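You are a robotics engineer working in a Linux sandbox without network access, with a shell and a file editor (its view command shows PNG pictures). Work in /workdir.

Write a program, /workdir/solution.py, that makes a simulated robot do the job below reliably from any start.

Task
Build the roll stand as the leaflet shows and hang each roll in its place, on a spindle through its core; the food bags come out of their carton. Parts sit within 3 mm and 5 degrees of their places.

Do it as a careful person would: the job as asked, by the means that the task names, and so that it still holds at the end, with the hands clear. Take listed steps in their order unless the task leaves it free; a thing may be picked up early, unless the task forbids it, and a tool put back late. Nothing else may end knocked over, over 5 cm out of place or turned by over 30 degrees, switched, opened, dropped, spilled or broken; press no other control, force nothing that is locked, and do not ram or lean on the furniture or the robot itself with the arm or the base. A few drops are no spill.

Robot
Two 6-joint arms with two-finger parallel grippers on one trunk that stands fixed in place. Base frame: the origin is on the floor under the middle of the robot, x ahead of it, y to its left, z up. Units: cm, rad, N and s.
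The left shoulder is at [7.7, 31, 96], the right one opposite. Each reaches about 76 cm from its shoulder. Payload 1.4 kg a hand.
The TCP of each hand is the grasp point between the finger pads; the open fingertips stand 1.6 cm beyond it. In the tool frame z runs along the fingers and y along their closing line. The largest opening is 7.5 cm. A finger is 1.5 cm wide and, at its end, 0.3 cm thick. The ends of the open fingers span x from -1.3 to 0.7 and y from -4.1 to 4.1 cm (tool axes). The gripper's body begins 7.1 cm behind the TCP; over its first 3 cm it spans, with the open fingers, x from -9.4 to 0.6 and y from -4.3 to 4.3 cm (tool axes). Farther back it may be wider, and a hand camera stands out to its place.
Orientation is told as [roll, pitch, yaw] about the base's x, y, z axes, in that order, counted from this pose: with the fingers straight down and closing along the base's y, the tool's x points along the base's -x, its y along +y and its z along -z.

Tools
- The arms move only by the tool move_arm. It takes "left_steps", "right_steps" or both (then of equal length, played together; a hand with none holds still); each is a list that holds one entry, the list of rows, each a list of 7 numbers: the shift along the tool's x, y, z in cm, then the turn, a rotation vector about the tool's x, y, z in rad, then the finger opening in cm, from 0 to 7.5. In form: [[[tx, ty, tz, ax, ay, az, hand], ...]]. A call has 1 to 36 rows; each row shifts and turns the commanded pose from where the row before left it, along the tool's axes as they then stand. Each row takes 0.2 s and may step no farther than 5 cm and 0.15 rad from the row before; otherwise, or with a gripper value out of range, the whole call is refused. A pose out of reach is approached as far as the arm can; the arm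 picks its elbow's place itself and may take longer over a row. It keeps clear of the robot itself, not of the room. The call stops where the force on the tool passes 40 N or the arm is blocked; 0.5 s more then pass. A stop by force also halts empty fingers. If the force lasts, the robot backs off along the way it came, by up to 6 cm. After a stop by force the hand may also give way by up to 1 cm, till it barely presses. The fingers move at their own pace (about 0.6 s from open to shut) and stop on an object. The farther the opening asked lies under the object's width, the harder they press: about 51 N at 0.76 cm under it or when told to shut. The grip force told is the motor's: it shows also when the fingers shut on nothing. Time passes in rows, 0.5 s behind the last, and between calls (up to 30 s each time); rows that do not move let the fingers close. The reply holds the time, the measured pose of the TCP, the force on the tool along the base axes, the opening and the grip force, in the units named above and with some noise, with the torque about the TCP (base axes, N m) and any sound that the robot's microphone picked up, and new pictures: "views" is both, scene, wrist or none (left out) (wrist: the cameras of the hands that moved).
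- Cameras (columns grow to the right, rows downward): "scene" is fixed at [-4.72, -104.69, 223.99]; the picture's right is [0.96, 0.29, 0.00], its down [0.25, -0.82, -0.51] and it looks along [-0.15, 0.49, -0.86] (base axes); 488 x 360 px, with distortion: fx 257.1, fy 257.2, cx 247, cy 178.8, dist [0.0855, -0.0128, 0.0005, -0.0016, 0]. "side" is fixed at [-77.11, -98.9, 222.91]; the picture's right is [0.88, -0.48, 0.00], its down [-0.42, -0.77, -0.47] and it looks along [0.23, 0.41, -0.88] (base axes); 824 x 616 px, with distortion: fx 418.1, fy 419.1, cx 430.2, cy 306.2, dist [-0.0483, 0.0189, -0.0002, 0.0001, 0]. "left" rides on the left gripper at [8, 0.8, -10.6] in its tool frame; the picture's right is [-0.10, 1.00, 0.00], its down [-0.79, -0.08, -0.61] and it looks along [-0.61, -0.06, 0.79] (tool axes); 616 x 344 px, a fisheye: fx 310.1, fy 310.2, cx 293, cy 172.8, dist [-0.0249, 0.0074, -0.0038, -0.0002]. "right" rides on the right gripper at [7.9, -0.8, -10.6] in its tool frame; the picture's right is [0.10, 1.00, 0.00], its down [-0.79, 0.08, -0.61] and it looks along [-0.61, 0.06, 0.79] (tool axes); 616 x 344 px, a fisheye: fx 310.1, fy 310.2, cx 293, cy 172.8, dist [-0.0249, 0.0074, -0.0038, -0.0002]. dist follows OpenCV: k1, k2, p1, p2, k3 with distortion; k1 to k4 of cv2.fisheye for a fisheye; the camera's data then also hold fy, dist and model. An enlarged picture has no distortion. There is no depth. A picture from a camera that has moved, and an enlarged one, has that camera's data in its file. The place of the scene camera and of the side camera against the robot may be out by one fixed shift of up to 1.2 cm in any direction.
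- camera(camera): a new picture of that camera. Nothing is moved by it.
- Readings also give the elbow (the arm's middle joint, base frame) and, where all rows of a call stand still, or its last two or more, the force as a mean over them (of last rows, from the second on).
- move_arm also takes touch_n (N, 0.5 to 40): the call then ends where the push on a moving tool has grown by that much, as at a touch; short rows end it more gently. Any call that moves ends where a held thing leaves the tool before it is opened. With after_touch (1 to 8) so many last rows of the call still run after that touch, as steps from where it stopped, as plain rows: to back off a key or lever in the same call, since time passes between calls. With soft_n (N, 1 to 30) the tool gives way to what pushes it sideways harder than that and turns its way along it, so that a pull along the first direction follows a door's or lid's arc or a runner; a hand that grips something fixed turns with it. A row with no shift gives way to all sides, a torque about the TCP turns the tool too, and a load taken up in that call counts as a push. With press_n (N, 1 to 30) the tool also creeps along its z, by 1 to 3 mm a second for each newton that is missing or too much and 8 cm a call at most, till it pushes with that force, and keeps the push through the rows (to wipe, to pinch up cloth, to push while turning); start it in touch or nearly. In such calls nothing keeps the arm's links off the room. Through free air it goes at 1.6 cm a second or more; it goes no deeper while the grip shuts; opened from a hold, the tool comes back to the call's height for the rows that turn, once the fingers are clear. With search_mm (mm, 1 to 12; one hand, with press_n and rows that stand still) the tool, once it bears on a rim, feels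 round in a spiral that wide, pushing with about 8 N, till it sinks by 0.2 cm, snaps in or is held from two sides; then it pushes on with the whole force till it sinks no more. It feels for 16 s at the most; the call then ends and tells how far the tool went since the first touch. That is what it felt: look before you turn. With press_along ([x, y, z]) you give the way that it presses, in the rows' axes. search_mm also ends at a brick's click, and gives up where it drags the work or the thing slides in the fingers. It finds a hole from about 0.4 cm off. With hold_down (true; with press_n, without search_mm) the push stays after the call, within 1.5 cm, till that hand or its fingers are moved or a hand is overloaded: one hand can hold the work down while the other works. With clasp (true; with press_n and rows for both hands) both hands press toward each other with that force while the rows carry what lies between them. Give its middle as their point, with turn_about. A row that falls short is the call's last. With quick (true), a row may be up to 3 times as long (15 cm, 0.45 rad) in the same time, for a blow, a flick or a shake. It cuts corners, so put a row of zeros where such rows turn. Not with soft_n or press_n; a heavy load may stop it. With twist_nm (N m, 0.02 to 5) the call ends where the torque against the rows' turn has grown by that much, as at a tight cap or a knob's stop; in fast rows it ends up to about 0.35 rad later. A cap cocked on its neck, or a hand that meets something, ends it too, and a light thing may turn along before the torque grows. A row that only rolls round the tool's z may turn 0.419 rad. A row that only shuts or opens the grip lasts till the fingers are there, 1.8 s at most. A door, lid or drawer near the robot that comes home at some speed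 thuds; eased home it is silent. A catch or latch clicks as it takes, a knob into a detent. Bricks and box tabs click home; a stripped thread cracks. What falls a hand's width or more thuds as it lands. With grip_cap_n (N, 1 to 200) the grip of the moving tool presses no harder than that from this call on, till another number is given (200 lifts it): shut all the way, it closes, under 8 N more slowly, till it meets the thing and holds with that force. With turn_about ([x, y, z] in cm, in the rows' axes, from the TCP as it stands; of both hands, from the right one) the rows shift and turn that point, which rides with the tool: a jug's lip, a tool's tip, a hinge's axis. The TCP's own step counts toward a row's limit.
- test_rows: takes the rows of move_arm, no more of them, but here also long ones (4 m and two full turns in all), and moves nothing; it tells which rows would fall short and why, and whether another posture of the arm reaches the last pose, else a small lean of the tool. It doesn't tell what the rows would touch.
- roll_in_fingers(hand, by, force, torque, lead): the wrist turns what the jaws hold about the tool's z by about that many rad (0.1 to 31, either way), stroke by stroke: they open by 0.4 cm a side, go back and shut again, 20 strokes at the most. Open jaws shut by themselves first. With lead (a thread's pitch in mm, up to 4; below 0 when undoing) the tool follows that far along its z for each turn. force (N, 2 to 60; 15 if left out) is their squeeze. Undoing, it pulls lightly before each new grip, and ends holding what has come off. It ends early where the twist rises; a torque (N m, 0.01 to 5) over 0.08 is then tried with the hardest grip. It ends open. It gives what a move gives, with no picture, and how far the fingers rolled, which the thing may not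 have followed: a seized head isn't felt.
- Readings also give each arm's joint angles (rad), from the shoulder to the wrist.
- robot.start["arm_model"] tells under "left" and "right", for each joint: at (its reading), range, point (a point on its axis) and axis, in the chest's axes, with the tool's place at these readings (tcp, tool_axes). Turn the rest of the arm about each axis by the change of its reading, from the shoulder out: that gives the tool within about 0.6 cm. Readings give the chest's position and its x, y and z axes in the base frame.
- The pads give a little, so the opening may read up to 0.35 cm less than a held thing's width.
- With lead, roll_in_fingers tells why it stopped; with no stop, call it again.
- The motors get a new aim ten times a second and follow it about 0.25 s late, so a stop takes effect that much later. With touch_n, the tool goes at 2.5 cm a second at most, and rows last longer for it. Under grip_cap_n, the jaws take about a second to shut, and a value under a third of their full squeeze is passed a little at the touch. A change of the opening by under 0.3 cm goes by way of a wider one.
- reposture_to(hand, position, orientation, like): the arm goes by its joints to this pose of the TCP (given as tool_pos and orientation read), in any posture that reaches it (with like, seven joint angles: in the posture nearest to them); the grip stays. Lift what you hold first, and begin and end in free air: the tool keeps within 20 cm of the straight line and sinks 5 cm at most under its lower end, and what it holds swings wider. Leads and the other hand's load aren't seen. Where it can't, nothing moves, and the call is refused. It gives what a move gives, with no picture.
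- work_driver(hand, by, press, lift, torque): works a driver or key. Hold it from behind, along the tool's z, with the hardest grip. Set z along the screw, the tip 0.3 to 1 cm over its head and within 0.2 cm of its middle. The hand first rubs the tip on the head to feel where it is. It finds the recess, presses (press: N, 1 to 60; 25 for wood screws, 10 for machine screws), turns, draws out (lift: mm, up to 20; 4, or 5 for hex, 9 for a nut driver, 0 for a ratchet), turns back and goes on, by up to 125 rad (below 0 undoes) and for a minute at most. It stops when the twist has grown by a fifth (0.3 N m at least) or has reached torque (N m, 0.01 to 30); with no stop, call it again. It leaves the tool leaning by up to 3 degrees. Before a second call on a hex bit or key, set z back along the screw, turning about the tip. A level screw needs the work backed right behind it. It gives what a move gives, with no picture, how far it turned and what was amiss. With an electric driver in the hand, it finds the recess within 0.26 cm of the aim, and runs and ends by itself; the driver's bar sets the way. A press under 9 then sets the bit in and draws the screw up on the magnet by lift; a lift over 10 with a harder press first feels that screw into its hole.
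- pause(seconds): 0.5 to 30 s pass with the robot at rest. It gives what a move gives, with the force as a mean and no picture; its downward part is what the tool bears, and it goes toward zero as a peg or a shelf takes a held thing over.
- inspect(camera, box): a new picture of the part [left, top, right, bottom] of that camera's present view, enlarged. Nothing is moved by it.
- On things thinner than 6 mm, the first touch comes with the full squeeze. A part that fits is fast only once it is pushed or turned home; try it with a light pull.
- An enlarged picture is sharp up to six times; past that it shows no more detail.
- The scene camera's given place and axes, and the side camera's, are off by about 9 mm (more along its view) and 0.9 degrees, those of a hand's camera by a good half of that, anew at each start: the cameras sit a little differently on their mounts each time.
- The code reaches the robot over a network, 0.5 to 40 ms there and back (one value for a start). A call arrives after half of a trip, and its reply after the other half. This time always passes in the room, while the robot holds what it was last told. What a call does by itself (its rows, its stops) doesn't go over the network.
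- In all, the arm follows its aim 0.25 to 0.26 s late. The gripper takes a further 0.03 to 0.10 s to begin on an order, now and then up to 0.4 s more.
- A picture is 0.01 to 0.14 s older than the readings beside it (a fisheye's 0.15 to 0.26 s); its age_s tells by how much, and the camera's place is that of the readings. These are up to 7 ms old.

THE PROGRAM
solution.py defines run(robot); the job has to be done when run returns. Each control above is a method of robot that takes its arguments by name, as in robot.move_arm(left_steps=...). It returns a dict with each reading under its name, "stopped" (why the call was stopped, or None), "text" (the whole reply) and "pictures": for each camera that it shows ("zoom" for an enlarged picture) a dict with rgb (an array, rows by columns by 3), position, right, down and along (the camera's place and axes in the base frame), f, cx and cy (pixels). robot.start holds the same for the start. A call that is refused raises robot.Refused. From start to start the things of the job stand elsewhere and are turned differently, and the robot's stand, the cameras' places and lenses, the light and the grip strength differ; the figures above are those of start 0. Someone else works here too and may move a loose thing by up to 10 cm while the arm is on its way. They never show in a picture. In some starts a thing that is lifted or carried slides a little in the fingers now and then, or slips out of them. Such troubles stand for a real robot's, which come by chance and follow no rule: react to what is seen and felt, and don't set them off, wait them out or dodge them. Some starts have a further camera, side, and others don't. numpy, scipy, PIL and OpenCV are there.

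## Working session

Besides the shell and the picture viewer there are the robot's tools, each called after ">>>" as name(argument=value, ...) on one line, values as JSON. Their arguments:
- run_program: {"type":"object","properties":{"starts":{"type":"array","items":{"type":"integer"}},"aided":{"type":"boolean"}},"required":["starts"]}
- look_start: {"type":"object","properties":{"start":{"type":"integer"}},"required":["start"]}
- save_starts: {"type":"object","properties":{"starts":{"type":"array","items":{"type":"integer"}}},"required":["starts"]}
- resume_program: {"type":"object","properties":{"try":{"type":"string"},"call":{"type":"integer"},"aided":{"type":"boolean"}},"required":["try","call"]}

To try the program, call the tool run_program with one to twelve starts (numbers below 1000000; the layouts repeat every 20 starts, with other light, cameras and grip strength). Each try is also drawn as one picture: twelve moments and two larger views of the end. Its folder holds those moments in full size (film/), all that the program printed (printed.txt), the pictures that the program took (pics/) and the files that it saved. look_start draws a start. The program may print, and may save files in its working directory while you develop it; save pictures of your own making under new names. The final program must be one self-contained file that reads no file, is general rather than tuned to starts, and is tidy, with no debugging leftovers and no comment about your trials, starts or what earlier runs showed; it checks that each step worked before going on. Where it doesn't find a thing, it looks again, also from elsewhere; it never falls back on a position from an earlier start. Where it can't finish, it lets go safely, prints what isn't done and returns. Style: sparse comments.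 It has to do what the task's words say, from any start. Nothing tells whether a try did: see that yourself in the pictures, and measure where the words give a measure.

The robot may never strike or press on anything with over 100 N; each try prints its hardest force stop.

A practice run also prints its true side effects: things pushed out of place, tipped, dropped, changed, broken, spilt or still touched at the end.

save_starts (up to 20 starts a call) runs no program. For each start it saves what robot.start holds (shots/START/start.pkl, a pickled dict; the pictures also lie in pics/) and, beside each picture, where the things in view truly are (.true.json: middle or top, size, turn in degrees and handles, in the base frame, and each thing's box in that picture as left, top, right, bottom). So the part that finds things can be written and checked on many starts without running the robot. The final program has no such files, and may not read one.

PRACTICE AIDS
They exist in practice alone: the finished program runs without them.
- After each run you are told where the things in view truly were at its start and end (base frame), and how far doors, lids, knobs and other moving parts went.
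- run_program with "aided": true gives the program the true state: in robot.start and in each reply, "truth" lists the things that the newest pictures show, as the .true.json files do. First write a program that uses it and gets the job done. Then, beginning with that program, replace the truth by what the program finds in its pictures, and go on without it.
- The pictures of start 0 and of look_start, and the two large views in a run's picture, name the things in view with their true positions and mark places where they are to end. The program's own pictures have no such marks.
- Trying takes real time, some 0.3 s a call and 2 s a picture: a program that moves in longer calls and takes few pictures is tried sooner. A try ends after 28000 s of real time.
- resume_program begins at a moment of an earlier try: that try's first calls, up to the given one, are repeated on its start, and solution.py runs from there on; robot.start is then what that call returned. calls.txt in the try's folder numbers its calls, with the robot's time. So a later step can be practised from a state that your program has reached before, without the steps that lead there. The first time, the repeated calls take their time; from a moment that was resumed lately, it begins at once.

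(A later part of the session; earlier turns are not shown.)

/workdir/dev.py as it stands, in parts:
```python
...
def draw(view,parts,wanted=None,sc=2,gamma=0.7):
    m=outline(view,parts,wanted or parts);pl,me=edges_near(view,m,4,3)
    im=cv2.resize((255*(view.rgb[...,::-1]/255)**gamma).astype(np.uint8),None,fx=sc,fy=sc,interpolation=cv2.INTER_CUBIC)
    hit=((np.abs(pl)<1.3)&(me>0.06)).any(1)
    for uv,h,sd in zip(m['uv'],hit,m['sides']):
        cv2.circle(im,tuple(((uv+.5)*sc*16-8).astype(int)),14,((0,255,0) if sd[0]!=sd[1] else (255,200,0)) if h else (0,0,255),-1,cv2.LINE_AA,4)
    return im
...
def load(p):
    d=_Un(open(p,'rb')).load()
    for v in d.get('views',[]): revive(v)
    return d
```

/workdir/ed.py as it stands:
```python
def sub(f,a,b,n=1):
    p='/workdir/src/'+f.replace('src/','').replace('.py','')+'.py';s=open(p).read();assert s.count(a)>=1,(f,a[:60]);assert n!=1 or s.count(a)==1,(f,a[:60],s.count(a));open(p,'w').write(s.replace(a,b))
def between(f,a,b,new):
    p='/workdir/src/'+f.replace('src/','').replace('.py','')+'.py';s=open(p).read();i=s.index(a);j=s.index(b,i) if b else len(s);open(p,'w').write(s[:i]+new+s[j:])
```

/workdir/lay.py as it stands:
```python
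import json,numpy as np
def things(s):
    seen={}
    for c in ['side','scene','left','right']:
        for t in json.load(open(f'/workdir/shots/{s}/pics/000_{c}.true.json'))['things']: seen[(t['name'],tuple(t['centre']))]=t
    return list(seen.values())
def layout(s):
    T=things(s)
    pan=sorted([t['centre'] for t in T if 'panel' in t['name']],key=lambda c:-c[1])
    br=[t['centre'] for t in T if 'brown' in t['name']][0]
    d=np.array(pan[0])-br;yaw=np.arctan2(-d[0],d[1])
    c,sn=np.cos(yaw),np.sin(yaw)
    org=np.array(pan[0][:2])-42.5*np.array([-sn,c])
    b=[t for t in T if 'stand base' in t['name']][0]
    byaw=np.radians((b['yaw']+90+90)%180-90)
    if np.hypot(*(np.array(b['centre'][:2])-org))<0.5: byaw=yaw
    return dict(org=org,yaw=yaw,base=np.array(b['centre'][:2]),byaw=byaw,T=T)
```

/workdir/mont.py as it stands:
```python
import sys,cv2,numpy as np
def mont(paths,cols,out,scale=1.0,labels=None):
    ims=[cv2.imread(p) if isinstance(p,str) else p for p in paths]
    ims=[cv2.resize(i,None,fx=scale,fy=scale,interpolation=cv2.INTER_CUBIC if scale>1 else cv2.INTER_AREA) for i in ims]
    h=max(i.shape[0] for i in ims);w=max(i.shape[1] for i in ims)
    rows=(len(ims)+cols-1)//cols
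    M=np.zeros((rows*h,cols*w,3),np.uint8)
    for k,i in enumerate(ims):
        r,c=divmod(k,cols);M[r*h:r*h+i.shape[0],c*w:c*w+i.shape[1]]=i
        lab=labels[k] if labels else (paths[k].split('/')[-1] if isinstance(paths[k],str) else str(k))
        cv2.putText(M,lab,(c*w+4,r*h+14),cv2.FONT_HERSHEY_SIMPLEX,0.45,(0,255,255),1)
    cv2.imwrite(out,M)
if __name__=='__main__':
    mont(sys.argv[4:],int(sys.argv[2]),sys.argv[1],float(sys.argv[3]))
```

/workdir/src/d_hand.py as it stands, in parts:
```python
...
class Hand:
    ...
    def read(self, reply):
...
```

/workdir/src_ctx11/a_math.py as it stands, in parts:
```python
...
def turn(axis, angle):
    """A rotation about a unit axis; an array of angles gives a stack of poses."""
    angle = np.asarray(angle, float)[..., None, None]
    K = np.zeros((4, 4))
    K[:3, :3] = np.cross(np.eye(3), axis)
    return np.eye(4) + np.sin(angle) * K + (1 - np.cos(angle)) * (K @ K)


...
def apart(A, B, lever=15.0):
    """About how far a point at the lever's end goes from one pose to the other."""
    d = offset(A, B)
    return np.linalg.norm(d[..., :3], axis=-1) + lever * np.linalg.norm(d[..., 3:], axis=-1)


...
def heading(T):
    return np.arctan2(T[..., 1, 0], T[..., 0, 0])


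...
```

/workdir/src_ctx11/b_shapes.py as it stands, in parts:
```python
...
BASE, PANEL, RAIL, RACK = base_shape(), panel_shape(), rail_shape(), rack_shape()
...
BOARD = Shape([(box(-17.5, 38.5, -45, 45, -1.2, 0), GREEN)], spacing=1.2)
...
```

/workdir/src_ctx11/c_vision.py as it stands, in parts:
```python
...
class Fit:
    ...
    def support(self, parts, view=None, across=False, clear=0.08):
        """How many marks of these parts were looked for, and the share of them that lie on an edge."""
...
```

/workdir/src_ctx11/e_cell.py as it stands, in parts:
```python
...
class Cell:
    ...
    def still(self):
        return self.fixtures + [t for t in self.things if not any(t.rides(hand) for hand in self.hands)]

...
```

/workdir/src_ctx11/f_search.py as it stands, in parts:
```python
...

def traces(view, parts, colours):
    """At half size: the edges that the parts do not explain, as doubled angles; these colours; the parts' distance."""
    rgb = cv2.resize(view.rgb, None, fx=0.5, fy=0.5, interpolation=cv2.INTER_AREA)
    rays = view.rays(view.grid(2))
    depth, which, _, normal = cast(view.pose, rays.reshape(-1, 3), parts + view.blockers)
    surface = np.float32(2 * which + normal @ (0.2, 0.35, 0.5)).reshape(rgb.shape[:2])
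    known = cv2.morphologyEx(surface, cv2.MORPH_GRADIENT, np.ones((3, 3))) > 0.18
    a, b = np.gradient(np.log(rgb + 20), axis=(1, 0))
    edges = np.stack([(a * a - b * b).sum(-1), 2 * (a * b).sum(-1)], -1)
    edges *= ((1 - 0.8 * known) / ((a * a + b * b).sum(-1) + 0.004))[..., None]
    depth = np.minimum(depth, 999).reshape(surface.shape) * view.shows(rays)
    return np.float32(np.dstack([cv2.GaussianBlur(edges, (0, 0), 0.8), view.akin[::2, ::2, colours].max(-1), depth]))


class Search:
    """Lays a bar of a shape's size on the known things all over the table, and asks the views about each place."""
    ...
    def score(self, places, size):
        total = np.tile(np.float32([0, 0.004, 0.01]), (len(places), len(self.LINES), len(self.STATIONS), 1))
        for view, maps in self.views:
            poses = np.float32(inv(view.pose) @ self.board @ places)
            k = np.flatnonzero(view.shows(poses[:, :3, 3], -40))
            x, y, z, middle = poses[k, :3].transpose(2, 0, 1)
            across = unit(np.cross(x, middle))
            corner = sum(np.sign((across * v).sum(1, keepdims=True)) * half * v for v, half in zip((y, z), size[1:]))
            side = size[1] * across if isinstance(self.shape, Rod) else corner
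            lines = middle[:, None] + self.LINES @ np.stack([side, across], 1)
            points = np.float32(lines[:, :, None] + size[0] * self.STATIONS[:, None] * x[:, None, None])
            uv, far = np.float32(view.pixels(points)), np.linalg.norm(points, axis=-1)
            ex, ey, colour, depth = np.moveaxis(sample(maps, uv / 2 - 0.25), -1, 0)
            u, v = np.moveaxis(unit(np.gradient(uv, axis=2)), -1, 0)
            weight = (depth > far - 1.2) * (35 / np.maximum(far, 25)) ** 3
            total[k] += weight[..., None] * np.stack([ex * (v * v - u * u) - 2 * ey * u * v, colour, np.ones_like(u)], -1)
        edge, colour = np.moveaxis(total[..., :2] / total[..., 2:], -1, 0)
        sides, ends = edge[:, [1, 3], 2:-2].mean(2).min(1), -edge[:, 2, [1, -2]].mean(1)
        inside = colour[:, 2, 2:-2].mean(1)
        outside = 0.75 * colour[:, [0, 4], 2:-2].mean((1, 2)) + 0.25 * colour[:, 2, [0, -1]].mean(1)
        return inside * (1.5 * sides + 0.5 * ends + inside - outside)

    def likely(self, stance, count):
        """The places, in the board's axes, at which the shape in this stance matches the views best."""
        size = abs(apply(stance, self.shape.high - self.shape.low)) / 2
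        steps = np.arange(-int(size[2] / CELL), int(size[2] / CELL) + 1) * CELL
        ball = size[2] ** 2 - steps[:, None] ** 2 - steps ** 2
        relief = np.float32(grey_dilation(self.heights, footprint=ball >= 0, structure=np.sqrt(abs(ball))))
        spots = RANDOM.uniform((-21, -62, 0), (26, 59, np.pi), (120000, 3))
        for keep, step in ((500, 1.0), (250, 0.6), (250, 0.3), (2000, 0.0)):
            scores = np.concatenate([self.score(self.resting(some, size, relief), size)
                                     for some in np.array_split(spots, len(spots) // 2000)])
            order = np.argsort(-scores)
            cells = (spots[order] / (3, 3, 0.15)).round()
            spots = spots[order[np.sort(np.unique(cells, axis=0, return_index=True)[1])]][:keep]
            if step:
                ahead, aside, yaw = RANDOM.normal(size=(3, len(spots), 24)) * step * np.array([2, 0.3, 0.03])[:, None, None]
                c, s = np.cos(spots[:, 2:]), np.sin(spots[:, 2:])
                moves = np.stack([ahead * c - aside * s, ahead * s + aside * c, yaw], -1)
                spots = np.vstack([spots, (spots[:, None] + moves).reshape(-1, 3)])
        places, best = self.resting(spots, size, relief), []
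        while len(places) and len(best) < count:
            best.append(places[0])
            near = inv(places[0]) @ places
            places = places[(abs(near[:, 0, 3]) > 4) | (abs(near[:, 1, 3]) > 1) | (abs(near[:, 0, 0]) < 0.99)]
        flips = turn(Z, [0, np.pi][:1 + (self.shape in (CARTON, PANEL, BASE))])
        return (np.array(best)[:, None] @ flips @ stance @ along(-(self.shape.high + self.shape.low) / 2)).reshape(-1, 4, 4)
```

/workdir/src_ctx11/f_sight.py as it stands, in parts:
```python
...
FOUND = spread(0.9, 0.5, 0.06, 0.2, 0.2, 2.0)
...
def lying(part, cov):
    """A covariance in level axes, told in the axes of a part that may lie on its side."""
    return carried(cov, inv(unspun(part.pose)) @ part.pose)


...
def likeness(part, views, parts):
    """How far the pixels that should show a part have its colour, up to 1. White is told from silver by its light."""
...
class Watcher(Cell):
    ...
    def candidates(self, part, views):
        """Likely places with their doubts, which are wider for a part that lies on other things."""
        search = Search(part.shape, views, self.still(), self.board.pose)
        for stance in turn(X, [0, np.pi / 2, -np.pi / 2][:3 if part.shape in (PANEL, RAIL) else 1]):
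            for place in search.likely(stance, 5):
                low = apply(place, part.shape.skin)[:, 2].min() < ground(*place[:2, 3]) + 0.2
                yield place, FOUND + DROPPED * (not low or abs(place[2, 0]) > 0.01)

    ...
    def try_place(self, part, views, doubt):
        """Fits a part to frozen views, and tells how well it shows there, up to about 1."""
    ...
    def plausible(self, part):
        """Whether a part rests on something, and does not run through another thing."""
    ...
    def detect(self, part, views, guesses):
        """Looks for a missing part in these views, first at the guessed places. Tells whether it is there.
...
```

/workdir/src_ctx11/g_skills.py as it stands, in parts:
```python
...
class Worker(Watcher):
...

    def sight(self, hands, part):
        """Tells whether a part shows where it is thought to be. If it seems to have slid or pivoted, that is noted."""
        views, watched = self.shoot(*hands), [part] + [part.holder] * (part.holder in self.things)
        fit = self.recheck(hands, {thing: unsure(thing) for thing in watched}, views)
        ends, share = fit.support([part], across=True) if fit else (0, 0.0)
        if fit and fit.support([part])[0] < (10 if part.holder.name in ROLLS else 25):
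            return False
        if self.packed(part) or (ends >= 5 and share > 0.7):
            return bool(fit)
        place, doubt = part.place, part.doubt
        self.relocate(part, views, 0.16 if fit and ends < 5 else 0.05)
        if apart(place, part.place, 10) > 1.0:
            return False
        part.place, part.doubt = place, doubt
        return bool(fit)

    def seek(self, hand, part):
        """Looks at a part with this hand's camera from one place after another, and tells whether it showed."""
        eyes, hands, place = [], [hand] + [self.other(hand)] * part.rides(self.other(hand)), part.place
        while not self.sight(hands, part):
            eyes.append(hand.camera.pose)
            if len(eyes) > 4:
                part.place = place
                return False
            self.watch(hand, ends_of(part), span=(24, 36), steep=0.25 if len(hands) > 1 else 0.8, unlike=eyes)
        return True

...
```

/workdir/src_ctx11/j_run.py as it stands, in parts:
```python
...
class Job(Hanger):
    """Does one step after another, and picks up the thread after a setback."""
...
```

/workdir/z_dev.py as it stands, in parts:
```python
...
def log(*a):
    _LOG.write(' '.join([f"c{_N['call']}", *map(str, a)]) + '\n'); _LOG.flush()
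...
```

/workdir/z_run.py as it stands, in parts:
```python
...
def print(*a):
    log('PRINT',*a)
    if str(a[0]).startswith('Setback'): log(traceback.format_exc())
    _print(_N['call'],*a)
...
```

View /workdir/v/a.png

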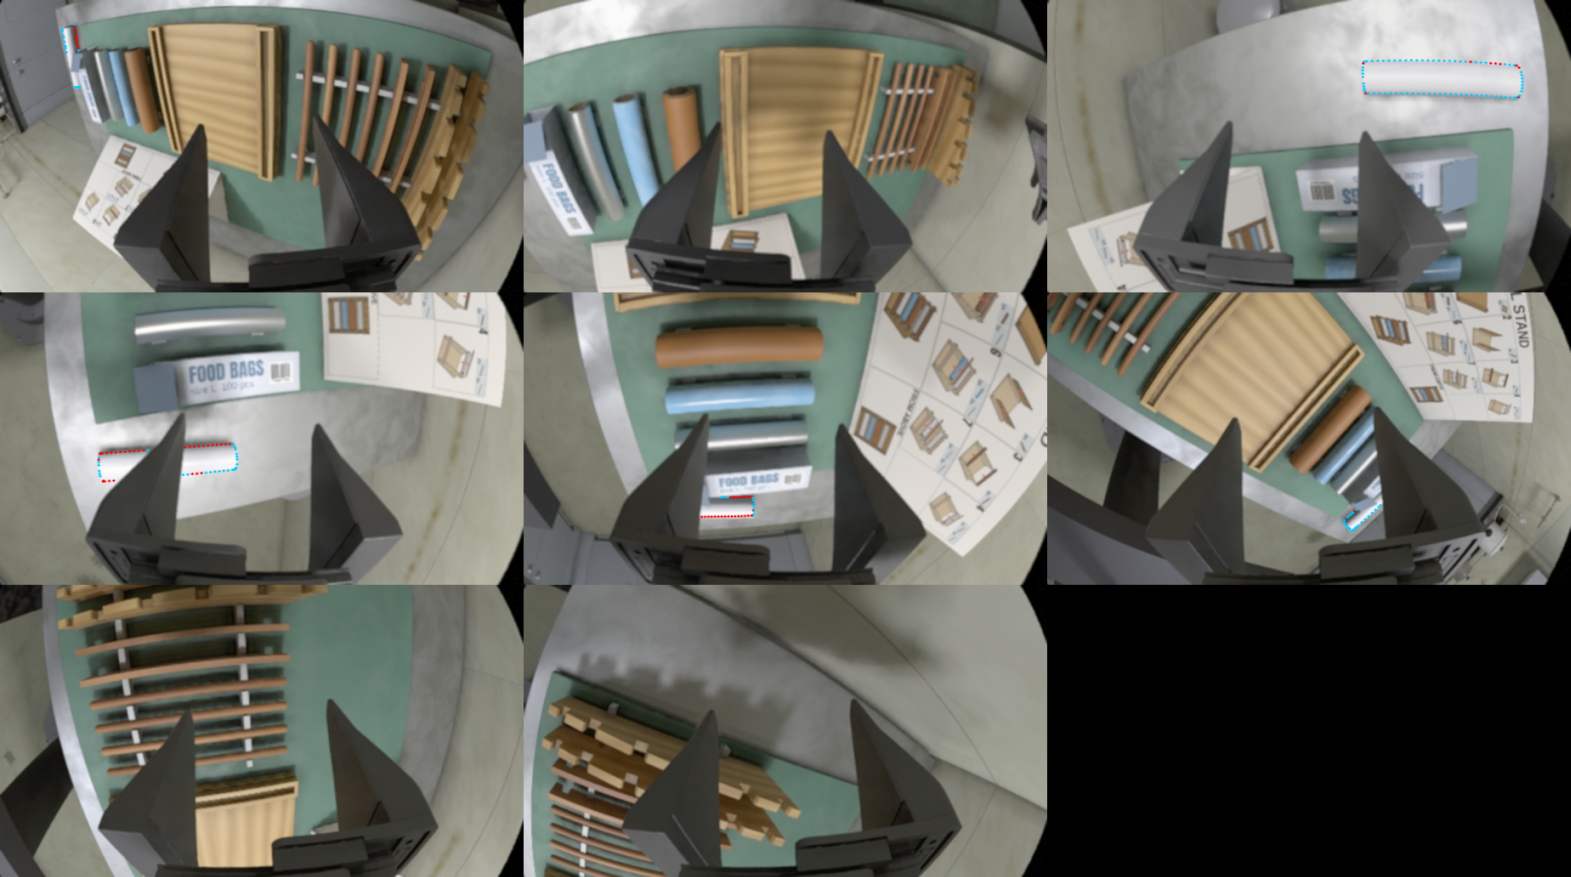

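```bash
cd /workdir && cat > t_dd2.py <<'E'
import sys
from dev import *
for f in sys.argv[1:]:
    d=load(f);c=d['cell'];part=d['part'];views=d['views']
    B=d['truth']['board']
    t0=time.time()
    s=Search(part.shape, views, c.still(), c.board.pose)
    P=s.likely(np.eye(4),20)
    size=abs(part.shape.high-part.shape.low)/2
    print(f,len(views),time.time()-t0)
    for p,sc in zip(P,s.score(P,size)): print('  ',p[:3,3],round(np.degrees(heading(p))),'%.2f'%sc)
E
python3 t_dd2.py runs/028_start133/det032white.pkl;  ls runs/02[4-8]_start*/det0[23]*white.pkl | wc -l; cat t_det.py | head -40
```

```text
runs/028_start133/det032white.pkl 8 8.436261892318726
   [ -0.1  -33.46   5.5 ] -2 0.88
   [ -0.69 -33.86   5.49] 8 0.86
   [-19.92 -10.09   0.8 ] 92 0.84
   [ -0.32 -35.16   5.13] 180 0.79
   [-18.79  -9.88   1.41] 85 0.76
   [-19.33 -14.08   0.82] 90 0.73
   [ 22.53 -18.86   8.67] 81 0.73
   [ 19.02 -25.37   3.92] 90 0.70
   [-19.25   0.61   1.36] 82 0.70
   [ 27.44 -11.74  15.28] 178 0.69
   [-19.74 -19.21   0.8 ] 92 0.69
   [-19.73  -5.95   0.81] 92 0.68
   [-18.35   4.93   1.7 ] 87 0.67
   [-13.57 -47.12   0.8 ] 176 0.65
   [ 18.91 -31.87   3.78] 91 0.65
   [ -9.14 -51.82   0.8 ] 171 0.65
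   [-19.2  -14.15   1.41] 99 0.64
   [14.16 40.43 13.67] 8 0.64
   [ 1.64 29.57  5.48] 180 0.63
   [ -3.82 -47.6    0.8 ] 179 0.63
51
from dev import *
import sys
ims=[]
_tp=Watcher.try_place
def tp(self,part,views,doubt):
    m=_tp(self,part,views,doubt);part.m=m;T.append(f"({part.place[0,3]:.1f},{part.place[1,3]:.1f},{np.degrees(heading(part.place)):.0f}):{m:.2f}"+(f"p{paleness(part,views,self.still()):.2f}" if part.name in('white','silver') else ''));return m
Watcher.try_place=tp
for s in map(int,sys.argv[1:]):
    d=load(f'runs/012_start{s}/survey.pkl');c=d['cell'];V=d['views'][:3]
    c.things=racked(c.board)
    for name,shape in [('base',BASE),('carton',CARTON)]+[(k,ROLLS[k]) for k in('brown','blue','white','silver')]:
        t=time.time();T=[];g=[c.named('carton')[0].place@shift(-5.7,0,2.25)] if name=='white' and c.named('carton') else []
        p=c.detect(name,shape,V,g);print(s,name,f'{time.time()-t:.1f}s',*T)
    ims+=[draw(v,c.still()+v.blockers,[t for t in c.things],1.2) for v in V[1:]]
mont(ims,2,'v/a.png')
```

```bash
cd /workdir && cat > e.py <<'E'
from ed import *
sub('f_sight','''        for stance in turn(X, [0, np.pi / 2, -np.pi / 2][:3 if part.shape in (PANEL, RAIL) else 1]):
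            for place in search.likely(stance, 5):
''','''        stances = turn(X, [0, np.pi / 2, -np.pi / 2][:3 if part.shape in (PANEL, RAIL) else 1])
        for stance in stances:
            for place in search.likely(stance, 15 // len(stances)):
''')
sub('f_search','''        return inside * (1.5 * sides + 0.5 * ends + inside - outside)
''','''        return inside * (1.5 * sides + 0.5 * ends + inside - outside) - 0.015 * places[:, 2, 3]
''')
sub('f_search','(abs(near[:, 0, 3]) > 4) | (abs(near[:, 1, 3]) > 1) | (abs(near[:, 0, 0]) < 0.99)','(abs(near[:, 0, 3]) > 6) | (abs(near[:, 1, 3]) > 1.2) | (abs(near[:, 0, 0]) < 0.98)')
sub('g_skills','''    def sight(self, hands, part):
''','''    def sight(self, hands, part, by_ends):
''')
sub('g_skills','''        if apart(place, part.place, 10) > 1.0:
            return False
        part.place, part.doubt = place, doubt
        return bool(fit)
''','''        if apart(place, part.place, 10) > 1.0:
            return False
        part.place, part.doubt = place, doubt
        return bool(fit) and not (by_ends and ends < 5)
''')
sub('g_skills','while not self.sight(hands, part):','while not self.sight(hands, part, len(eyes) > 1):')
E
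python3 e.py; grep -n "\.sight(" src/*.py z_*.py; cat > t_dall.py <<'E'
import sys,re
from dev import *
for f in sorted(sum((glob.glob(a) for a in sys.argv[1:]),[])):
    try: d=load(f)
    except Exception as e: print(f,'ERR',e);continue
    c=d['cell'];part=d['part'];views=d['views']
    n=int(re.search(r'det(\d+)',f)[1]);L=open(f.rsplit('/',1)[0]+'/log.txt').read()
    ref=[' '.join(l.split()[1:4]) for l in L.splitlines() if re.match(rf'\s*{n}\s+(FOUND|WRONG) {part.name}',l)]
    if part.name=='white' and ref and ',-40.' in ref[0]: continue
    best=[];tp=Job.try_place
    def t(s,part,views,doubt):
        m=tp(s,part,views,doubt);best.append(m*s.plausible(part));return m
    Job.try_place=t;t0=time.time();r=c.detect(part,views,d['guesses']);Job.try_place=tp
    print(f[5:],len(views),r,part.place[:3,3].round(1),np.sort(best)[::-1][:3],len(best),'%.0fs'%(time.time()-t0),ref,flush=True)
E
timeout 560 python3 t_dall.py 'runs/02[78]_start*/det0[23]*white.pkl'
```

```text
src/g_skills.py:143:        while not self.sight(hands, part, len(eyes) > 1):
027_start101/det031white.pkl 9 True [ -5.6 -40.7   2.3] [0.97] 1 0s []
027_start102/det032white.pkl 8 True [ -5.5 -40.8   2.4] [0.91] 1 0s []
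027_start103/det031white.pkl 9 True [ -5.5 -40.7   2.4] [0.93] 1 0s []
027_start104/det031white.pkl 9 True [ -9.  -48.8   1. ] [0.87 0.52 0.48] 25 14s []
027_start105/det031white.pkl 9 True [ -5.6 -40.7   2.4] [0.91] 1 0s []
027_start108/det030white.pkl 9 True [ -2.4 -51.8   0.9] [0.89 0.52 0.51] 25 15s []
027_start109/det032white.pkl 8 True [ -5.7 -40.7   2.3] [0.91 0.89] 2 0s []
027_start111/det031white.pkl 9 True [ -5.  -51.6   0.9] [0.96 0.15 0.15] 11 10s []
027_start112/det031white.pkl 8 True [ -5.5 -40.8   2.4] [0.61 0.61 0.45] 25 12s []
027_start116/det032white.pkl 9 True [ -5.6 -40.7   2.3] [0.88 0.88 0.45] 10 2s []
027_start119/det032white.pkl 8 True [-14.7 -41.5   2.1] [0.9  0.78 0.52] 25 12s []
028_start114/det031white.pkl 7 True [ -5.6 -40.7   2.4] [0.92] 1 0s []
028_start120/det031white.pkl 9 True [ -5.6 -40.7   2.3] [1.] 1 0s []
028_start122/det032white.pkl 8 True [ -5.6 -40.7   2.4] [0.86 0.86 0.86] 10 2s []
028_start126/det031white.pkl 8 True [-20.  -17.9   0.8] [0.73 0.65 0.61] 25 13s []
028_start126/det034white.pkl 9 True [-11.  -52.6   0.8] [0.88 0.73 0.66] 25 13s []
028_start126/det037white.pkl 10 True [-20.  -13.6   0.8] [0.81 0.53 0.44] 25 15s []
028_start127/det031white.pkl 9 True [ -7.9 -50.4   0.9] [0.87 0.47 0.38] 25 14s []
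028_start130/det032white.pkl 8 True [-14.8 -39.6   2.1] [0.86 0.8  0.42] 25 11s []
028_start133/det032white.pkl 8 True [ -8.2 -52.2   0.8] [0.75 0.58 0.58] 25 12s []
028_start134/det031white.pkl 8 True [ -5.6 -40.7   2.4] [0.91] 1 0s []
028_start135/det031white.pkl 6 True [ -5.6 -40.7   2.4] [0.89 0.89 0.89] 10 2s []
028_start137/det031white.pkl 9 True [  1.  -48.1   0.9] [0.93 0.13 0.1 ] 11 10s []
028_start138/det031white.pkl 8 True [ -5.6 -40.7   2.3] [1.] 1 0s []
```

```bash
cd /workdir && sed -n '/^def outline/,$p' src/c_vision.py
```

```text
def outline(view, parts, wanted):
    """The marks of the wanted parts that should show as clean edges, and what lies to each side of them."""
    eye, found, parts = view.pose, [], parts + view.blockers
    for k, part in enumerate(parts):
        if part in wanted:
            M = inv(eye) @ part.pose
            points, tangents = part.shape.marks(inv(M)[:3, 3])
            found.append(np.c_[apply(M, points), tangents @ M[:3, :3].T, np.full(len(points), k), tangents[:, 0]])
    found = np.vstack(found)
    found = found[view.shows(found[:, :3], 6)]
    p, owner = found[:, :3], found[:, 6].astype(int)
    uv = view.pixels(p)
    slope = np.stack([view.pixels(p + 1e-3 * axis) - uv for axis in np.eye(3)], -1) * 1e3
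    normal = unit(np.einsum("nij,nj->ni", slope, found[:, 3:6])) @ [[0, 1], [-1, 0]]
    cells = np.c_[(uv / 4).round(), (2 * np.abs(normal[:, 0])).round(), owner]
    rays = view.rays(uv[:, None] + normal[:, None] * np.array([-3.2, -0.9, 0.9, 3.2])[:, None])
    depth, which, colour, facing = (a.reshape(len(p), 4, *a.shape[1:]) for a in cast(eye, rays.reshape(-1, 3), parts))
    far = np.linalg.norm(p, axis=1)[:, None]
    bright = np.array([DARK not in part.shape.colours for part in parts])[owner, None]
    colour = np.where((colour == DARK) & bright & (depth > far + 4), OTHER, colour)
    own = (which[:, 1:3] == owner[:, None]) & (np.abs(depth[:, 1:3] - far) < 0.6 + far * 0.015)
    keep = own.any(1) & (depth[:, 1:3] > far - 0.8 - far * 0.015).all(1)
    surface = np.where(colour == HOLE, CARD, colour)
    keep &= (surface[:, 0] == surface[:, 1]) & (surface[:, 2] == surface[:, 3])
    keep &= ((colour != DARK) | (which == owner[:, None])).all(1) & (colour != DARK).any(1)
    alike = np.einsum("nkd,nkd->nk", facing[:, :3], facing[:, 1:])
    round_side = np.array([isinstance(part.shape, Rod) for part in parts] + [False])[which[:, 1:3]]
    crease = ((alike[:, [0, 2]] > 0.95) | round_side).all(1) & ((alike[:, 1] < 0.8) | (which[:, 1] != which[:, 2]))
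    keep = np.flatnonzero(keep & ((colour[:, 1] != colour[:, 2]) | crease))
    keep = keep[np.unique(cells[keep], axis=0, return_index=True)[1]]
    lit = np.where(round_side.any(1), 0, facing[:, 2, 2] - facing[:, 1, 2])
    dark = np.isin(colour[:, 1:3], (DARK, HOLE))
    lit = np.where(dark.any(1), np.where(dark[:, 0], 1, -1), lit)
    pull = np.einsum("ni,nij->nj", normal, slope) @ eye[:3, :3].T
    return dict(point=apply(eye, p[keep]), pull=pull[keep], uv=uv[keep], normal=normal[keep], owner=owner[keep],
                sides=colour[keep, 1:3], lit=lit[keep], across=np.abs(found[keep, 7]) < 0.5)


def edges_near(view, marks, reach, count=4):
    """For each mark, the offsets (px) of the likeliest edges along its normal, and their merits."""
    steps = np.arange(-reach - 4, reach + 4.1, 0.5)
    uv = marks["uv"][:, None] + marks["normal"][:, None] * steps[:, None]
    beside = marks["normal"][:, None, ::-1] * (1.2, -1.2)
    rgb = sum(sample(view.rgb, uv + k * beside) for k in (-1, 0, 1)) / 3
    rise = gaussian_filter1d(rgb, 1.2, axis=1, order=1) * 2
    light = rise.mean(-1)
    tint = np.linalg.norm(rise - light[..., None], axis=-1)
    rows = np.arange(len(uv))
    differ = ((marks["sides"][:, 0] != marks["sides"][:, 1]) & (marks["sides"].max(1) < DARK))[:, None]
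    strength = np.hypot(light * np.where(differ, 0.45, 1), tint * np.where(differ, 2, 1))
    akin = sample(view.akin, uv)
    before, after = akin[rows, :, marks["sides"][:, 0]], akin[rows, :, marks["sides"][:, 1]]
    match = np.roll(before, 5, 1) * np.roll(after, -5, 1)
    swapped = np.roll(before, -5, 1) * np.roll(after, 5, 1)
    same = np.maximum(np.roll(before * after, 5, 1), np.roll(before * after, -5, 1))
    match = np.where(differ, np.maximum(match - 0.6 * np.maximum(swapped, same), 0.15 * match), 0.6 * match)
    match *= np.where(~differ & (light * marks["lit"][:, None] < 0) & (abs(marks["lit"]) > 0.4)[:, None], 0.3, 1)
    contrast = strength / (rgb.mean(-1) + 25)
    left, right = np.roll(strength, 1, 1), np.roll(strength, -1, 1)
    merit = match * contrast ** 2 / (contrast ** 2 + 0.025 ** 2) * ((strength > left) & (strength >= right))
    merit[:, np.abs(steps) > reach] = 0
    place = steps + 0.25 * np.clip((right - left) / np.maximum(2 * strength - left - right, 1e-6), -1, 1)
    best = np.argsort(-merit * np.exp(-0.5 * (steps / reach) ** 2), axis=1)[:, :count]
    return place[rows[:, None], best], merit[rows[:, None], best]


def spread(*sigmas):
    """A covariance from the shifts' sigmas (cm) and the turns' (degrees)."""
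    return np.diag(np.r_[sigmas[:3], np.radians(sigmas[3:])] ** 2)


def carried(cov, T):
    """A covariance of nudges to some frame, told for the frame that lies at T in it."""
    R = T[:3, :3].T
    A = np.block([[R, -R @ np.cross(np.eye(3), T[:3, 3])], [np.zeros((3, 3)), R]])
    return A @ cov @ A.T


class Fit:
    """Moves hands and parts, each within its covariance, till their edges lie on those in the views."""

    def __init__(self, views, parts, wanted, doubts):
        self.views, self.parts, self.wanted = views, parts, wanted
        self.movers = list(doubts)
        self.origins = [m.place.copy() for m in self.movers]
        self.root = block_diag(*[np.linalg.cholesky(cov + 1e-10 * np.eye(6)) for cov in doubts.values()])
        self.state, self.cov = np.zeros(len(self.root)), np.eye(len(self.root))
        self.information = np.eye(len(self.root))
        for width, starts in ((2.2, 24), (1.6, 6), (1.0, 0), (0.7, 0)):
            if not self.measure(width):
                break
            self.step(width, starts)

    def measure(self, width):
        rows = []
        for number, view in enumerate(self.views):
            marks = outline(view, self.parts, self.wanted)
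            if not len(marks["uv"]):
                continue
            J = np.zeros((len(marks["uv"]), len(self.state)))
            for k, mover in enumerate(self.movers):
                moved = np.array([part.rides(mover) for part in self.parts])[marks["owner"]]
                pose = mover.pose
                pull = marks["pull"] @ pose[:3, :3] * (moved - float(view.camera.rides(mover)))[:, None]
                J[:, 6 * k:6 * k + 6] = np.c_[pull, np.cross(apply(inv(pose), marks["point"]), pull)]
            J = J @ self.root
            doubt = np.sqrt(((J @ self.cov) * J).sum(1))
            reach = int(np.clip(3 * np.percentile(doubt, 97) + 2.5 * width, 4, 45))
            found = edges_near(view, marks, reach, 3 if reach < 10 else 6)
            place, merit = (np.pad(a, ((0, 0), (0, 6 - a.shape[1]))) for a in found)
            noise = np.hypot(0.6, 0.025 * np.linalg.norm(marks["pull"], axis=1))
            rows.append((J, place, merit, noise, marks["owner"], np.full(len(J), number), marks["across"],
                         marks["sides"][:, 0] != marks["sides"][:, 1]))
        self.owner = np.zeros(0, int)
        if rows:
            self.J, place, self.merit, self.noise, self.owner, self.view, self.across, self.bold = (
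                np.concatenate(a) for a in zip(*rows))
            self.place = place + (self.J @ self.state)[:, None]
            # Parts with few marks count for more, so that each is fitted in its own right.
            self.weight = np.minimum(1.0, 120 / np.bincount(self.owner)[self.owner]) ** 0.5
        return bool(rows)

    def settle(self, state, widths):
        """Expectation-maximisation from a state; returns its score, the state and its information."""
        for width in widths:
            sigma = self.noise * width / 0.6
            miss = self.place - (self.J @ state)[:, None]
            odds = self.merit * np.exp(-0.5 * (miss / sigma[:, None]) ** 2)
            total = odds.sum(1) + 0.08
            weight = self.weight * (1 - 0.08 / total) / (2.0 * sigma) ** 2
            mean = (odds * miss).sum(1) / np.maximum(total - 0.08, 1e-9)
            information = np.eye(len(state)) + self.J.T @ (weight[:, None] * self.J)
            state = state + np.linalg.solve(information, self.J.T @ (weight * mean) - state)
        return 0.25 * self.weight @ np.log(total / 0.08) - 0.5 * state @ state, state, information

    def step(self, width, starts):
        root = np.linalg.cholesky(self.cov)
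        doubt = np.percentile(np.linalg.norm(self.J @ root, axis=1), 90)
        widths = np.geomspace(max(width, 0.6 * doubt), width, 5)
        tries = [self.settle(self.state, np.r_[widths, width]), self.settle(self.state, [width] * 4)]
        if doubt > 1.2 * width:
            for _ in range(starts):
                tries.append(self.settle(self.state + 1.2 * root @ RANDOM.normal(size=len(root)), widths[1:]))
        for k in range(0, len(root), 6):
            for _ in range(starts // 4):
                kick = np.zeros(len(root))
                kick[k:k + 6] = 1.3 * RANDOM.normal(size=6)
                tries.append(self.settle(best_of(tries)[1] + root @ kick, [2 * width, width, width]))
        _, self.state, self.information = best_of(tries)
        self.cov = np.linalg.inv(self.information) * 4 + (self.cov * 0.08 if starts else 0)
        for mover, origin, d in zip(self.movers, self.origins, (self.root @ self.state).reshape(-1, 6)):
            mover.place = nudge(origin, d)

    def undo(self, mover):
        mover.place = self.origins[self.movers.index(mover)]

    def support(self, parts, view=None, across=False, clear=0.08):
        """How many marks of these parts were looked for, and the share of them that lie on an edge."""
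        mine = np.isin(self.owner, [self.parts.index(p) for p in parts])
        if mine.any():
            mine &= (self.across | (not across)) & (view is None or self.view == self.views.index(view))
        if not mine.any():
            return 0, 0.0
        miss = np.abs(self.place - (self.J @ self.state)[:, None])
        hit = ((miss < 2 * self.noise[:, None]) * np.minimum(1, self.merit / clear)).max(1)
        weight = np.where(self.bold, 1.0, 0.3)[mine]
        return int(mine.sum()), float(weight @ hit[mine] / weight.sum())

    def shows(self, part, extra=0.0):
        """Whether the edges of a part and of what is fixed in it were found, those across their length too."""
        family = [part] + [other for other in self.wanted if other.holder is part and other not in self.movers]
        (count, share), (ends, end_share) = self.support(family), self.support(family, across=True)
        least = {"silver": 0.5, "spindle": 0.65}.get(part.name, 0.6)
        return count >= 8 and share > least + extra and (end_share > 0.35 + 2 * extra or ends < 5)

    def doubt(self, mover):
        """The covariance left, in the mover's own axes."""
        rows = self.root[6 * self.movers.index(mover):][:6]
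        return rows @ np.linalg.solve(self.information, rows.T)
```

```bash
cd /workdir && cat > t_dd3.py <<'E'
import sys
from dev import *
ims=[]
_F=Fit
class Fit(_F):
    def __init__(s,*a,**k):
        super().__init__(*a,**k);global LAST;LAST=s
tp=Job.try_place
def t(s,part,views,doubt):
    m=tp(s,part,views,doubt)
    if m>0.55 and s.plausible(part):
        f=LAST
        print('  ',part.place[:3,3],round(np.degrees(heading(part.place))),'merit %.2f'%m,'like %.2f'%likeness(part,f.views,[o for o in s.still() if o is not part]),[(n,round(x,2)) for n,x in (f.support([part],across=a,clear=c) for c in (0.2,0.5,1.0) for a in (False,True))])
        if len(ims)<12: ims.extend(([draw(v,s.still()+[part]+v.blockers,[part],sc=1) for v in f.views]*3)[:3])
    return m
Job.try_place=t
for f in sys.argv[1:]:
    d=load(f);c=d['cell'];part=d['part'];views=d['views']
    print(f,c.detect(part,views,d['guesses']))
cv2.imwrite('v/a.png',cv2.resize(np.vstack([np.hstack(ims[k:k+3]) for k in range(0,len(ims),3)]),None,fx=0.85,fy=0.85,interpolation=cv2.INTER_AREA))
E
python3 t_dd3.py runs/028_start126/det03?white.pkl runs/028_start133/det032white.pkl
```

```text
Traceback (most recent call last):
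  File "/workdir/t_dd3.py", line 19, in <module>
    print(f,c.detect(part,views,d['guesses']))
            ~~~~~~~~^^^^^^^^^^^^^^^^^^^^^^^^^
  File "/workdir/src/f_sight.py", line 347, in detect
    merit = self.try_place(part, views, lying(part, doubt))
  File "/workdir/t_dd3.py", line 12, in t
    f=LAST
      ^^^^
NameError: name 'LAST' is not defined
```

View /workdir/v/a.png

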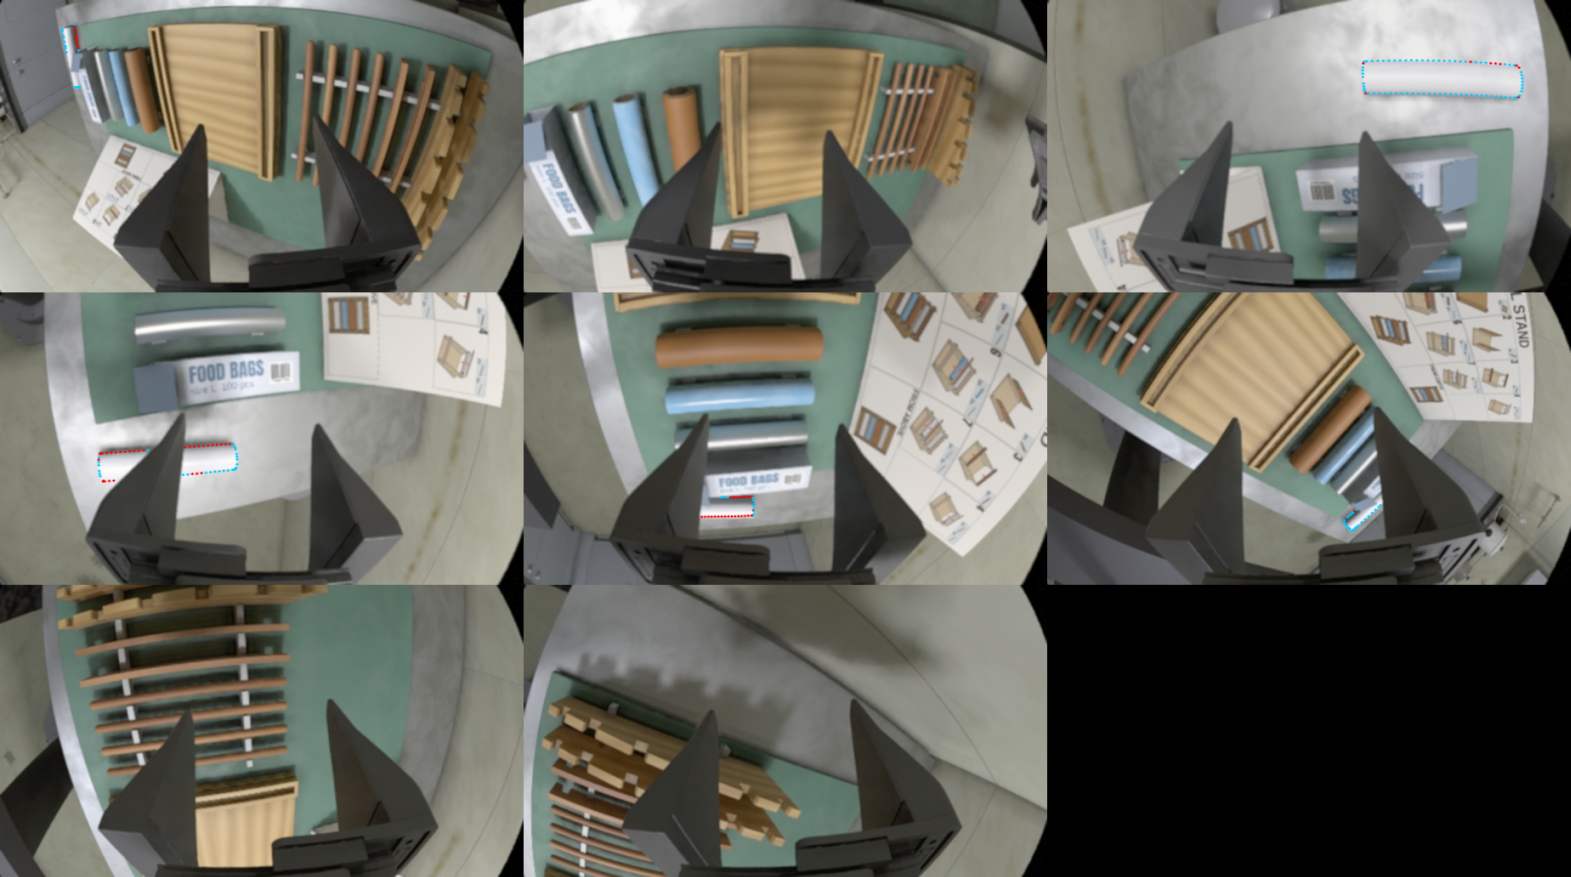

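```bash
cd /workdir && python3 - <<'E'
s=open('t_dd3.py').read()
s=s.replace('''_F=Fit
class Fit(_F):
    def __init__(s,*a,**k):
        super().__init__(*a,**k);global LAST;LAST=s
''','''_I=Fit.__init__
def _i(s,*a,**k):
    _I(s,*a,**k);global LAST;LAST=s
Fit.__init__=_i
''')
open('t_dd3.py','w').write(s)
E
python3 t_dd3.py runs/028_start126/det03?white.pkl runs/028_start133/det032white.pkl
```

```text
   [-19.99 -11.31   0.81] 90 merit 0.62 like 1.00 [(163, 0.69), (56, 0.44), (163, 0.64), (56, 0.31), (163, 0.42), (56, 0.18)]
   [-19.95 -17.94   0.81] 90 merit 0.72 like 1.00 [(139, 0.84), (42, 0.44), (139, 0.8), (42, 0.37), (139, 0.51), (42, 0.21)]
   [-19.21  21.8   -1.11] 90 merit 0.59 like 0.95 [(105, 0.78), (33, 0.22), (105, 0.73), (33, 0.15), (105, 0.4), (33, 0.07)]
runs/028_start126/det031white.pkl True
   [-19.99 -11.36   0.79] 90 merit 0.66 like 1.00 [(164, 0.73), (57, 0.5), (164, 0.67), (57, 0.37), (164, 0.44), (57, 0.2)]
   [-19.96 -18.34   0.78] 90 merit 0.62 like 1.00 [(186, 0.72), (71, 0.4), (186, 0.65), (71, 0.25), (186, 0.41), (71, 0.14)]
   [-11.05 -52.56   0.83] 172 merit 0.88 like 1.00 [(244, 0.87), (72, 0.89), (244, 0.77), (72, 0.79), (244, 0.39), (72, 0.4)]
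runs/028_start126/det034white.pkl True
   [-19.96 -13.9    0.8 ] 90 merit 0.80 like 1.00 [(129, 0.88), (36, 0.59), (129, 0.86), (36, 0.55), (129, 0.55), (36, 0.32)]
runs/028_start126/det037white.pkl True
   [-19.72 -10.77   0.73] 90 merit 0.57 like 0.88 [(120, 0.7), (65, 0.38), (120, 0.62), (65, 0.24), (120, 0.39), (65, 0.14)]
   [-19.79 -19.59   0.82] 89 merit 0.56 like 1.00 [(136, 0.71), (37, 0.21), (136, 0.66), (37, 0.14), (136, 0.4), (37, 0.09)]
   [ -8.23 -52.22   0.8 ] 173 merit 0.76 like 1.00 [(146, 0.76), (51, 0.76), (146, 0.63), (51, 0.57), (146, 0.32), (51, 0.29)]
   [-19.66 -12.83   0.75] 90 merit 0.76 like 0.97 [(113, 0.87), (40, 0.54), (113, 0.83), (40, 0.42), (113, 0.57), (40, 0.26)]
runs/028_start133/det032white.pkl True
```

View /workdir/v/a.png

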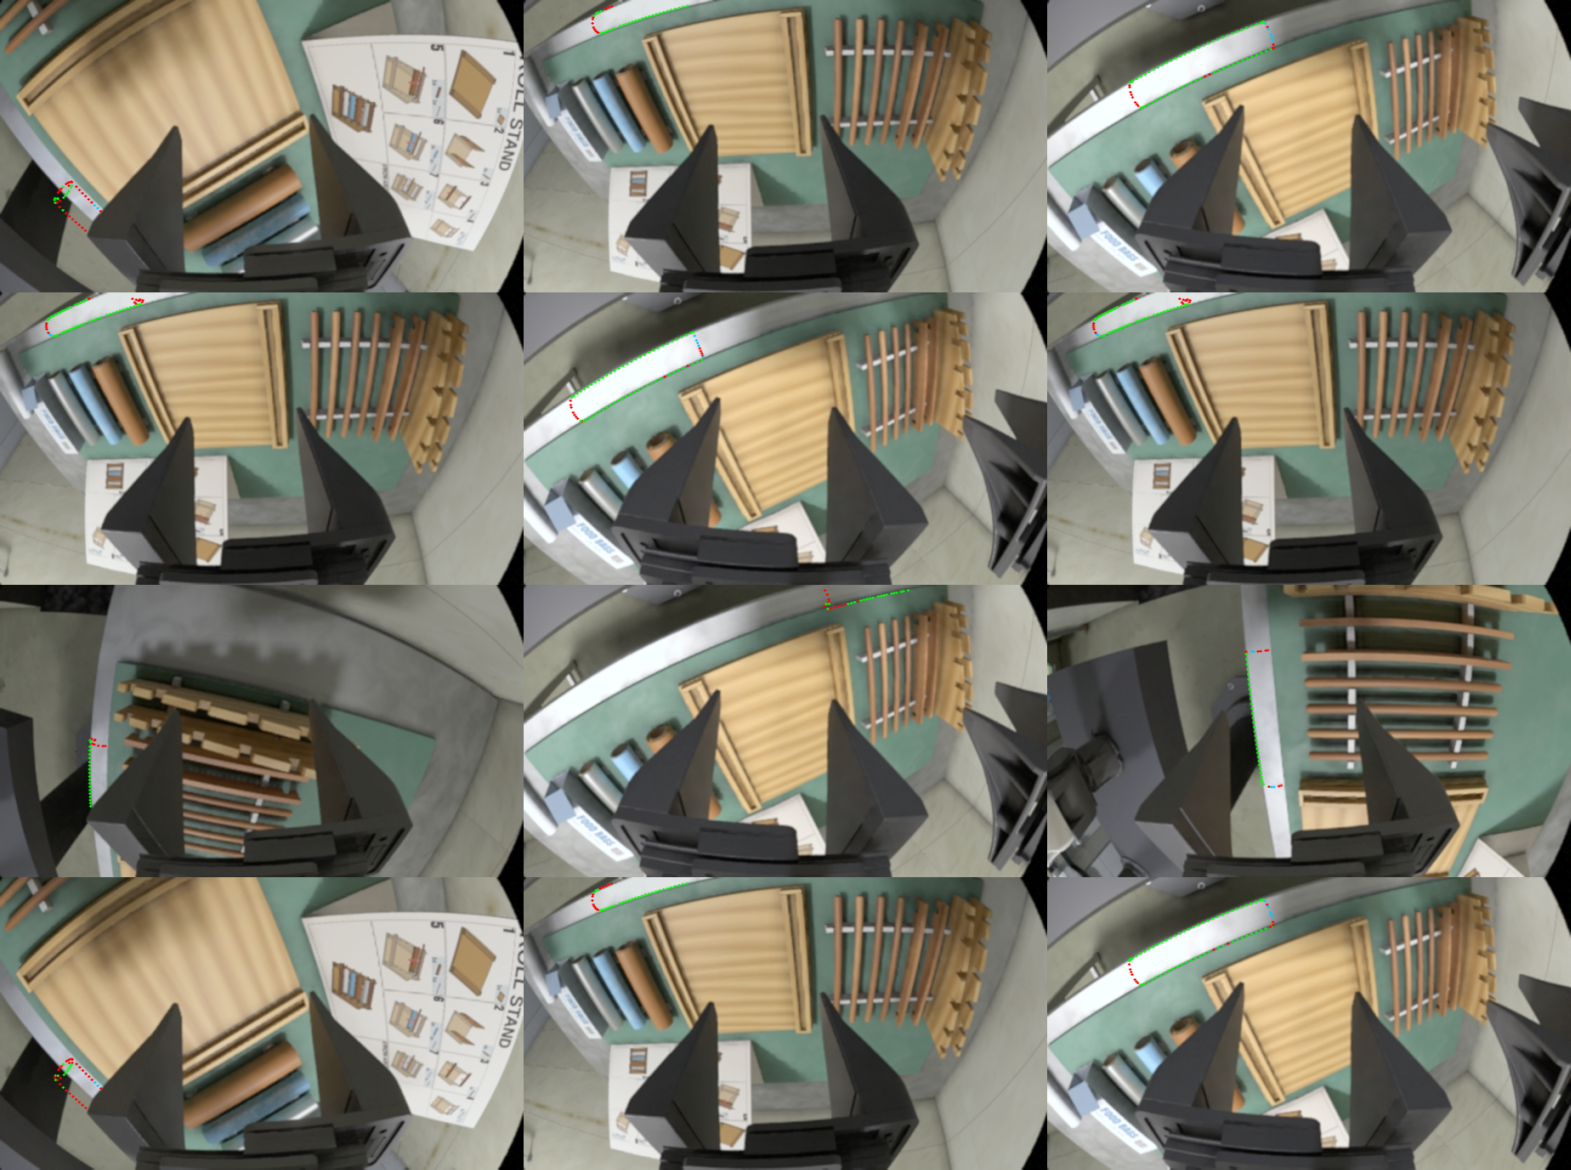

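```bash
cd /workdir && cat > e.py <<'E'
from ed import *
sub('f_search','''def traces(view''','''def on_ledge(places):
    """The strip of bare table before the board looks much like a roll, and little would stay lying on it."""
    return places[..., 0, 3] < BOARD.low[0]


def traces(view''')
sub('f_search','- 0.015 * places[:, 2, 3]\n','- 0.015 * places[:, 2, 3] - 0.3 * on_ledge(places)\n')
sub('f_sight','''                merit = self.try_place(part, views, lying(part, doubt))
''','''                merit = self.try_place(part, views, lying(part, doubt)) * (1 - 0.3 * on_ledge(part.place))
''')
E
python3 e.py; sed -i 's/best.append(m\*s.plausible(part))/best.append(m*s.plausible(part)*(1-.3*on_ledge(part.place)))/' t_dall.py; timeout 560 python3 t_dall.py 'runs/028_start126/det0[23]*white.pkl' 'runs/028_start133/det*white.pkl' 'runs/027_start112/det0*white.pkl' 'runs/027_start119/det0*white.pkl' 'runs/028_start138/det*spindle.pkl' 'runs/028_start135/det*spindle.pkl' 'runs/028_start122/det*spindle.pkl' 
```

```text
027_start112/det031white.pkl 8 True [ -5.5 -40.8   2.4] [0.61 0.61 0.44] 25 13s []
027_start119/det032white.pkl 8 True [-14.7 -41.5   2.1] [0.92 0.79 0.57] 24 13s []
028_start122/det032spindle.pkl 8 True [ 1.  50.7 -0.6] [1.   0.03 0.  ] 22 12s []
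028_start126/det031white.pkl 8 True [-11.1 -52.6   0.8] [0.89 0.49 0.41] 25 12s []
028_start126/det034white.pkl 9 True [-11.1 -52.6   0.8] [0.87 0.48 0.42] 25 15s []
028_start126/det037white.pkl 10 True [-11.  -52.6   0.8] [0.86 0.42 0.4 ] 25 17s []
028_start133/det032white.pkl 8 True [ -8.2 -52.2   0.8] [0.76 0.5  0.41] 25 14s []
028_start133/det364white.pkl 1 True [ 21.8 -11.3   7.6] [0.92 0.42 0.38] 21 5s []
028_start133/det367white.pkl 2 False [-19.5 -13.4   0.6] [0.62 0.38 0.37] 26 7s []
028_start133/det371white.pkl 3 False [-19.5 -13.4   0.6] [0.45 0.45 0.4 ] 26 8s []
028_start133/det374white.pkl 4 False [-19.5 -13.4   0.6] [0.34 0.33 0.32] 26 12s []
028_start133/det377white.pkl 5 True [ -8.1 -51.8   0.8] [0.87 0.44 0.37] 26 11s []
028_start133/det380white.pkl 6 True [ -8.1 -51.8   0.8] [0.88 0.4  0.39] 26 13s []
028_start133/det383white.pkl 7 True [ -8.1 -51.9   0.8] [0.88 0.37 0.34] 26 14s []
028_start133/det386white.pkl 8 True [ -8.1 -51.9   0.8] [0.87 0.41 0.39] 26 15s []
028_start135/det031spindle.pkl 6 True [ 8.  51.8 -0.6] [1.   0.03 0.  ] 22 10s []
028_start135/det506spindle.pkl 1 True [ 7.9 51.9 -0.8] [0.94] 1 0s []
028_start138/det267spindle.pkl 1 True [10.3 22.4  2. ] [0.85 0.8  0.79] 39 5s []
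028_start138/det354spindle.pkl 1 True [ 9.5 21.1  0.7] [0.8  0.76 0.74] 38 5s []
```

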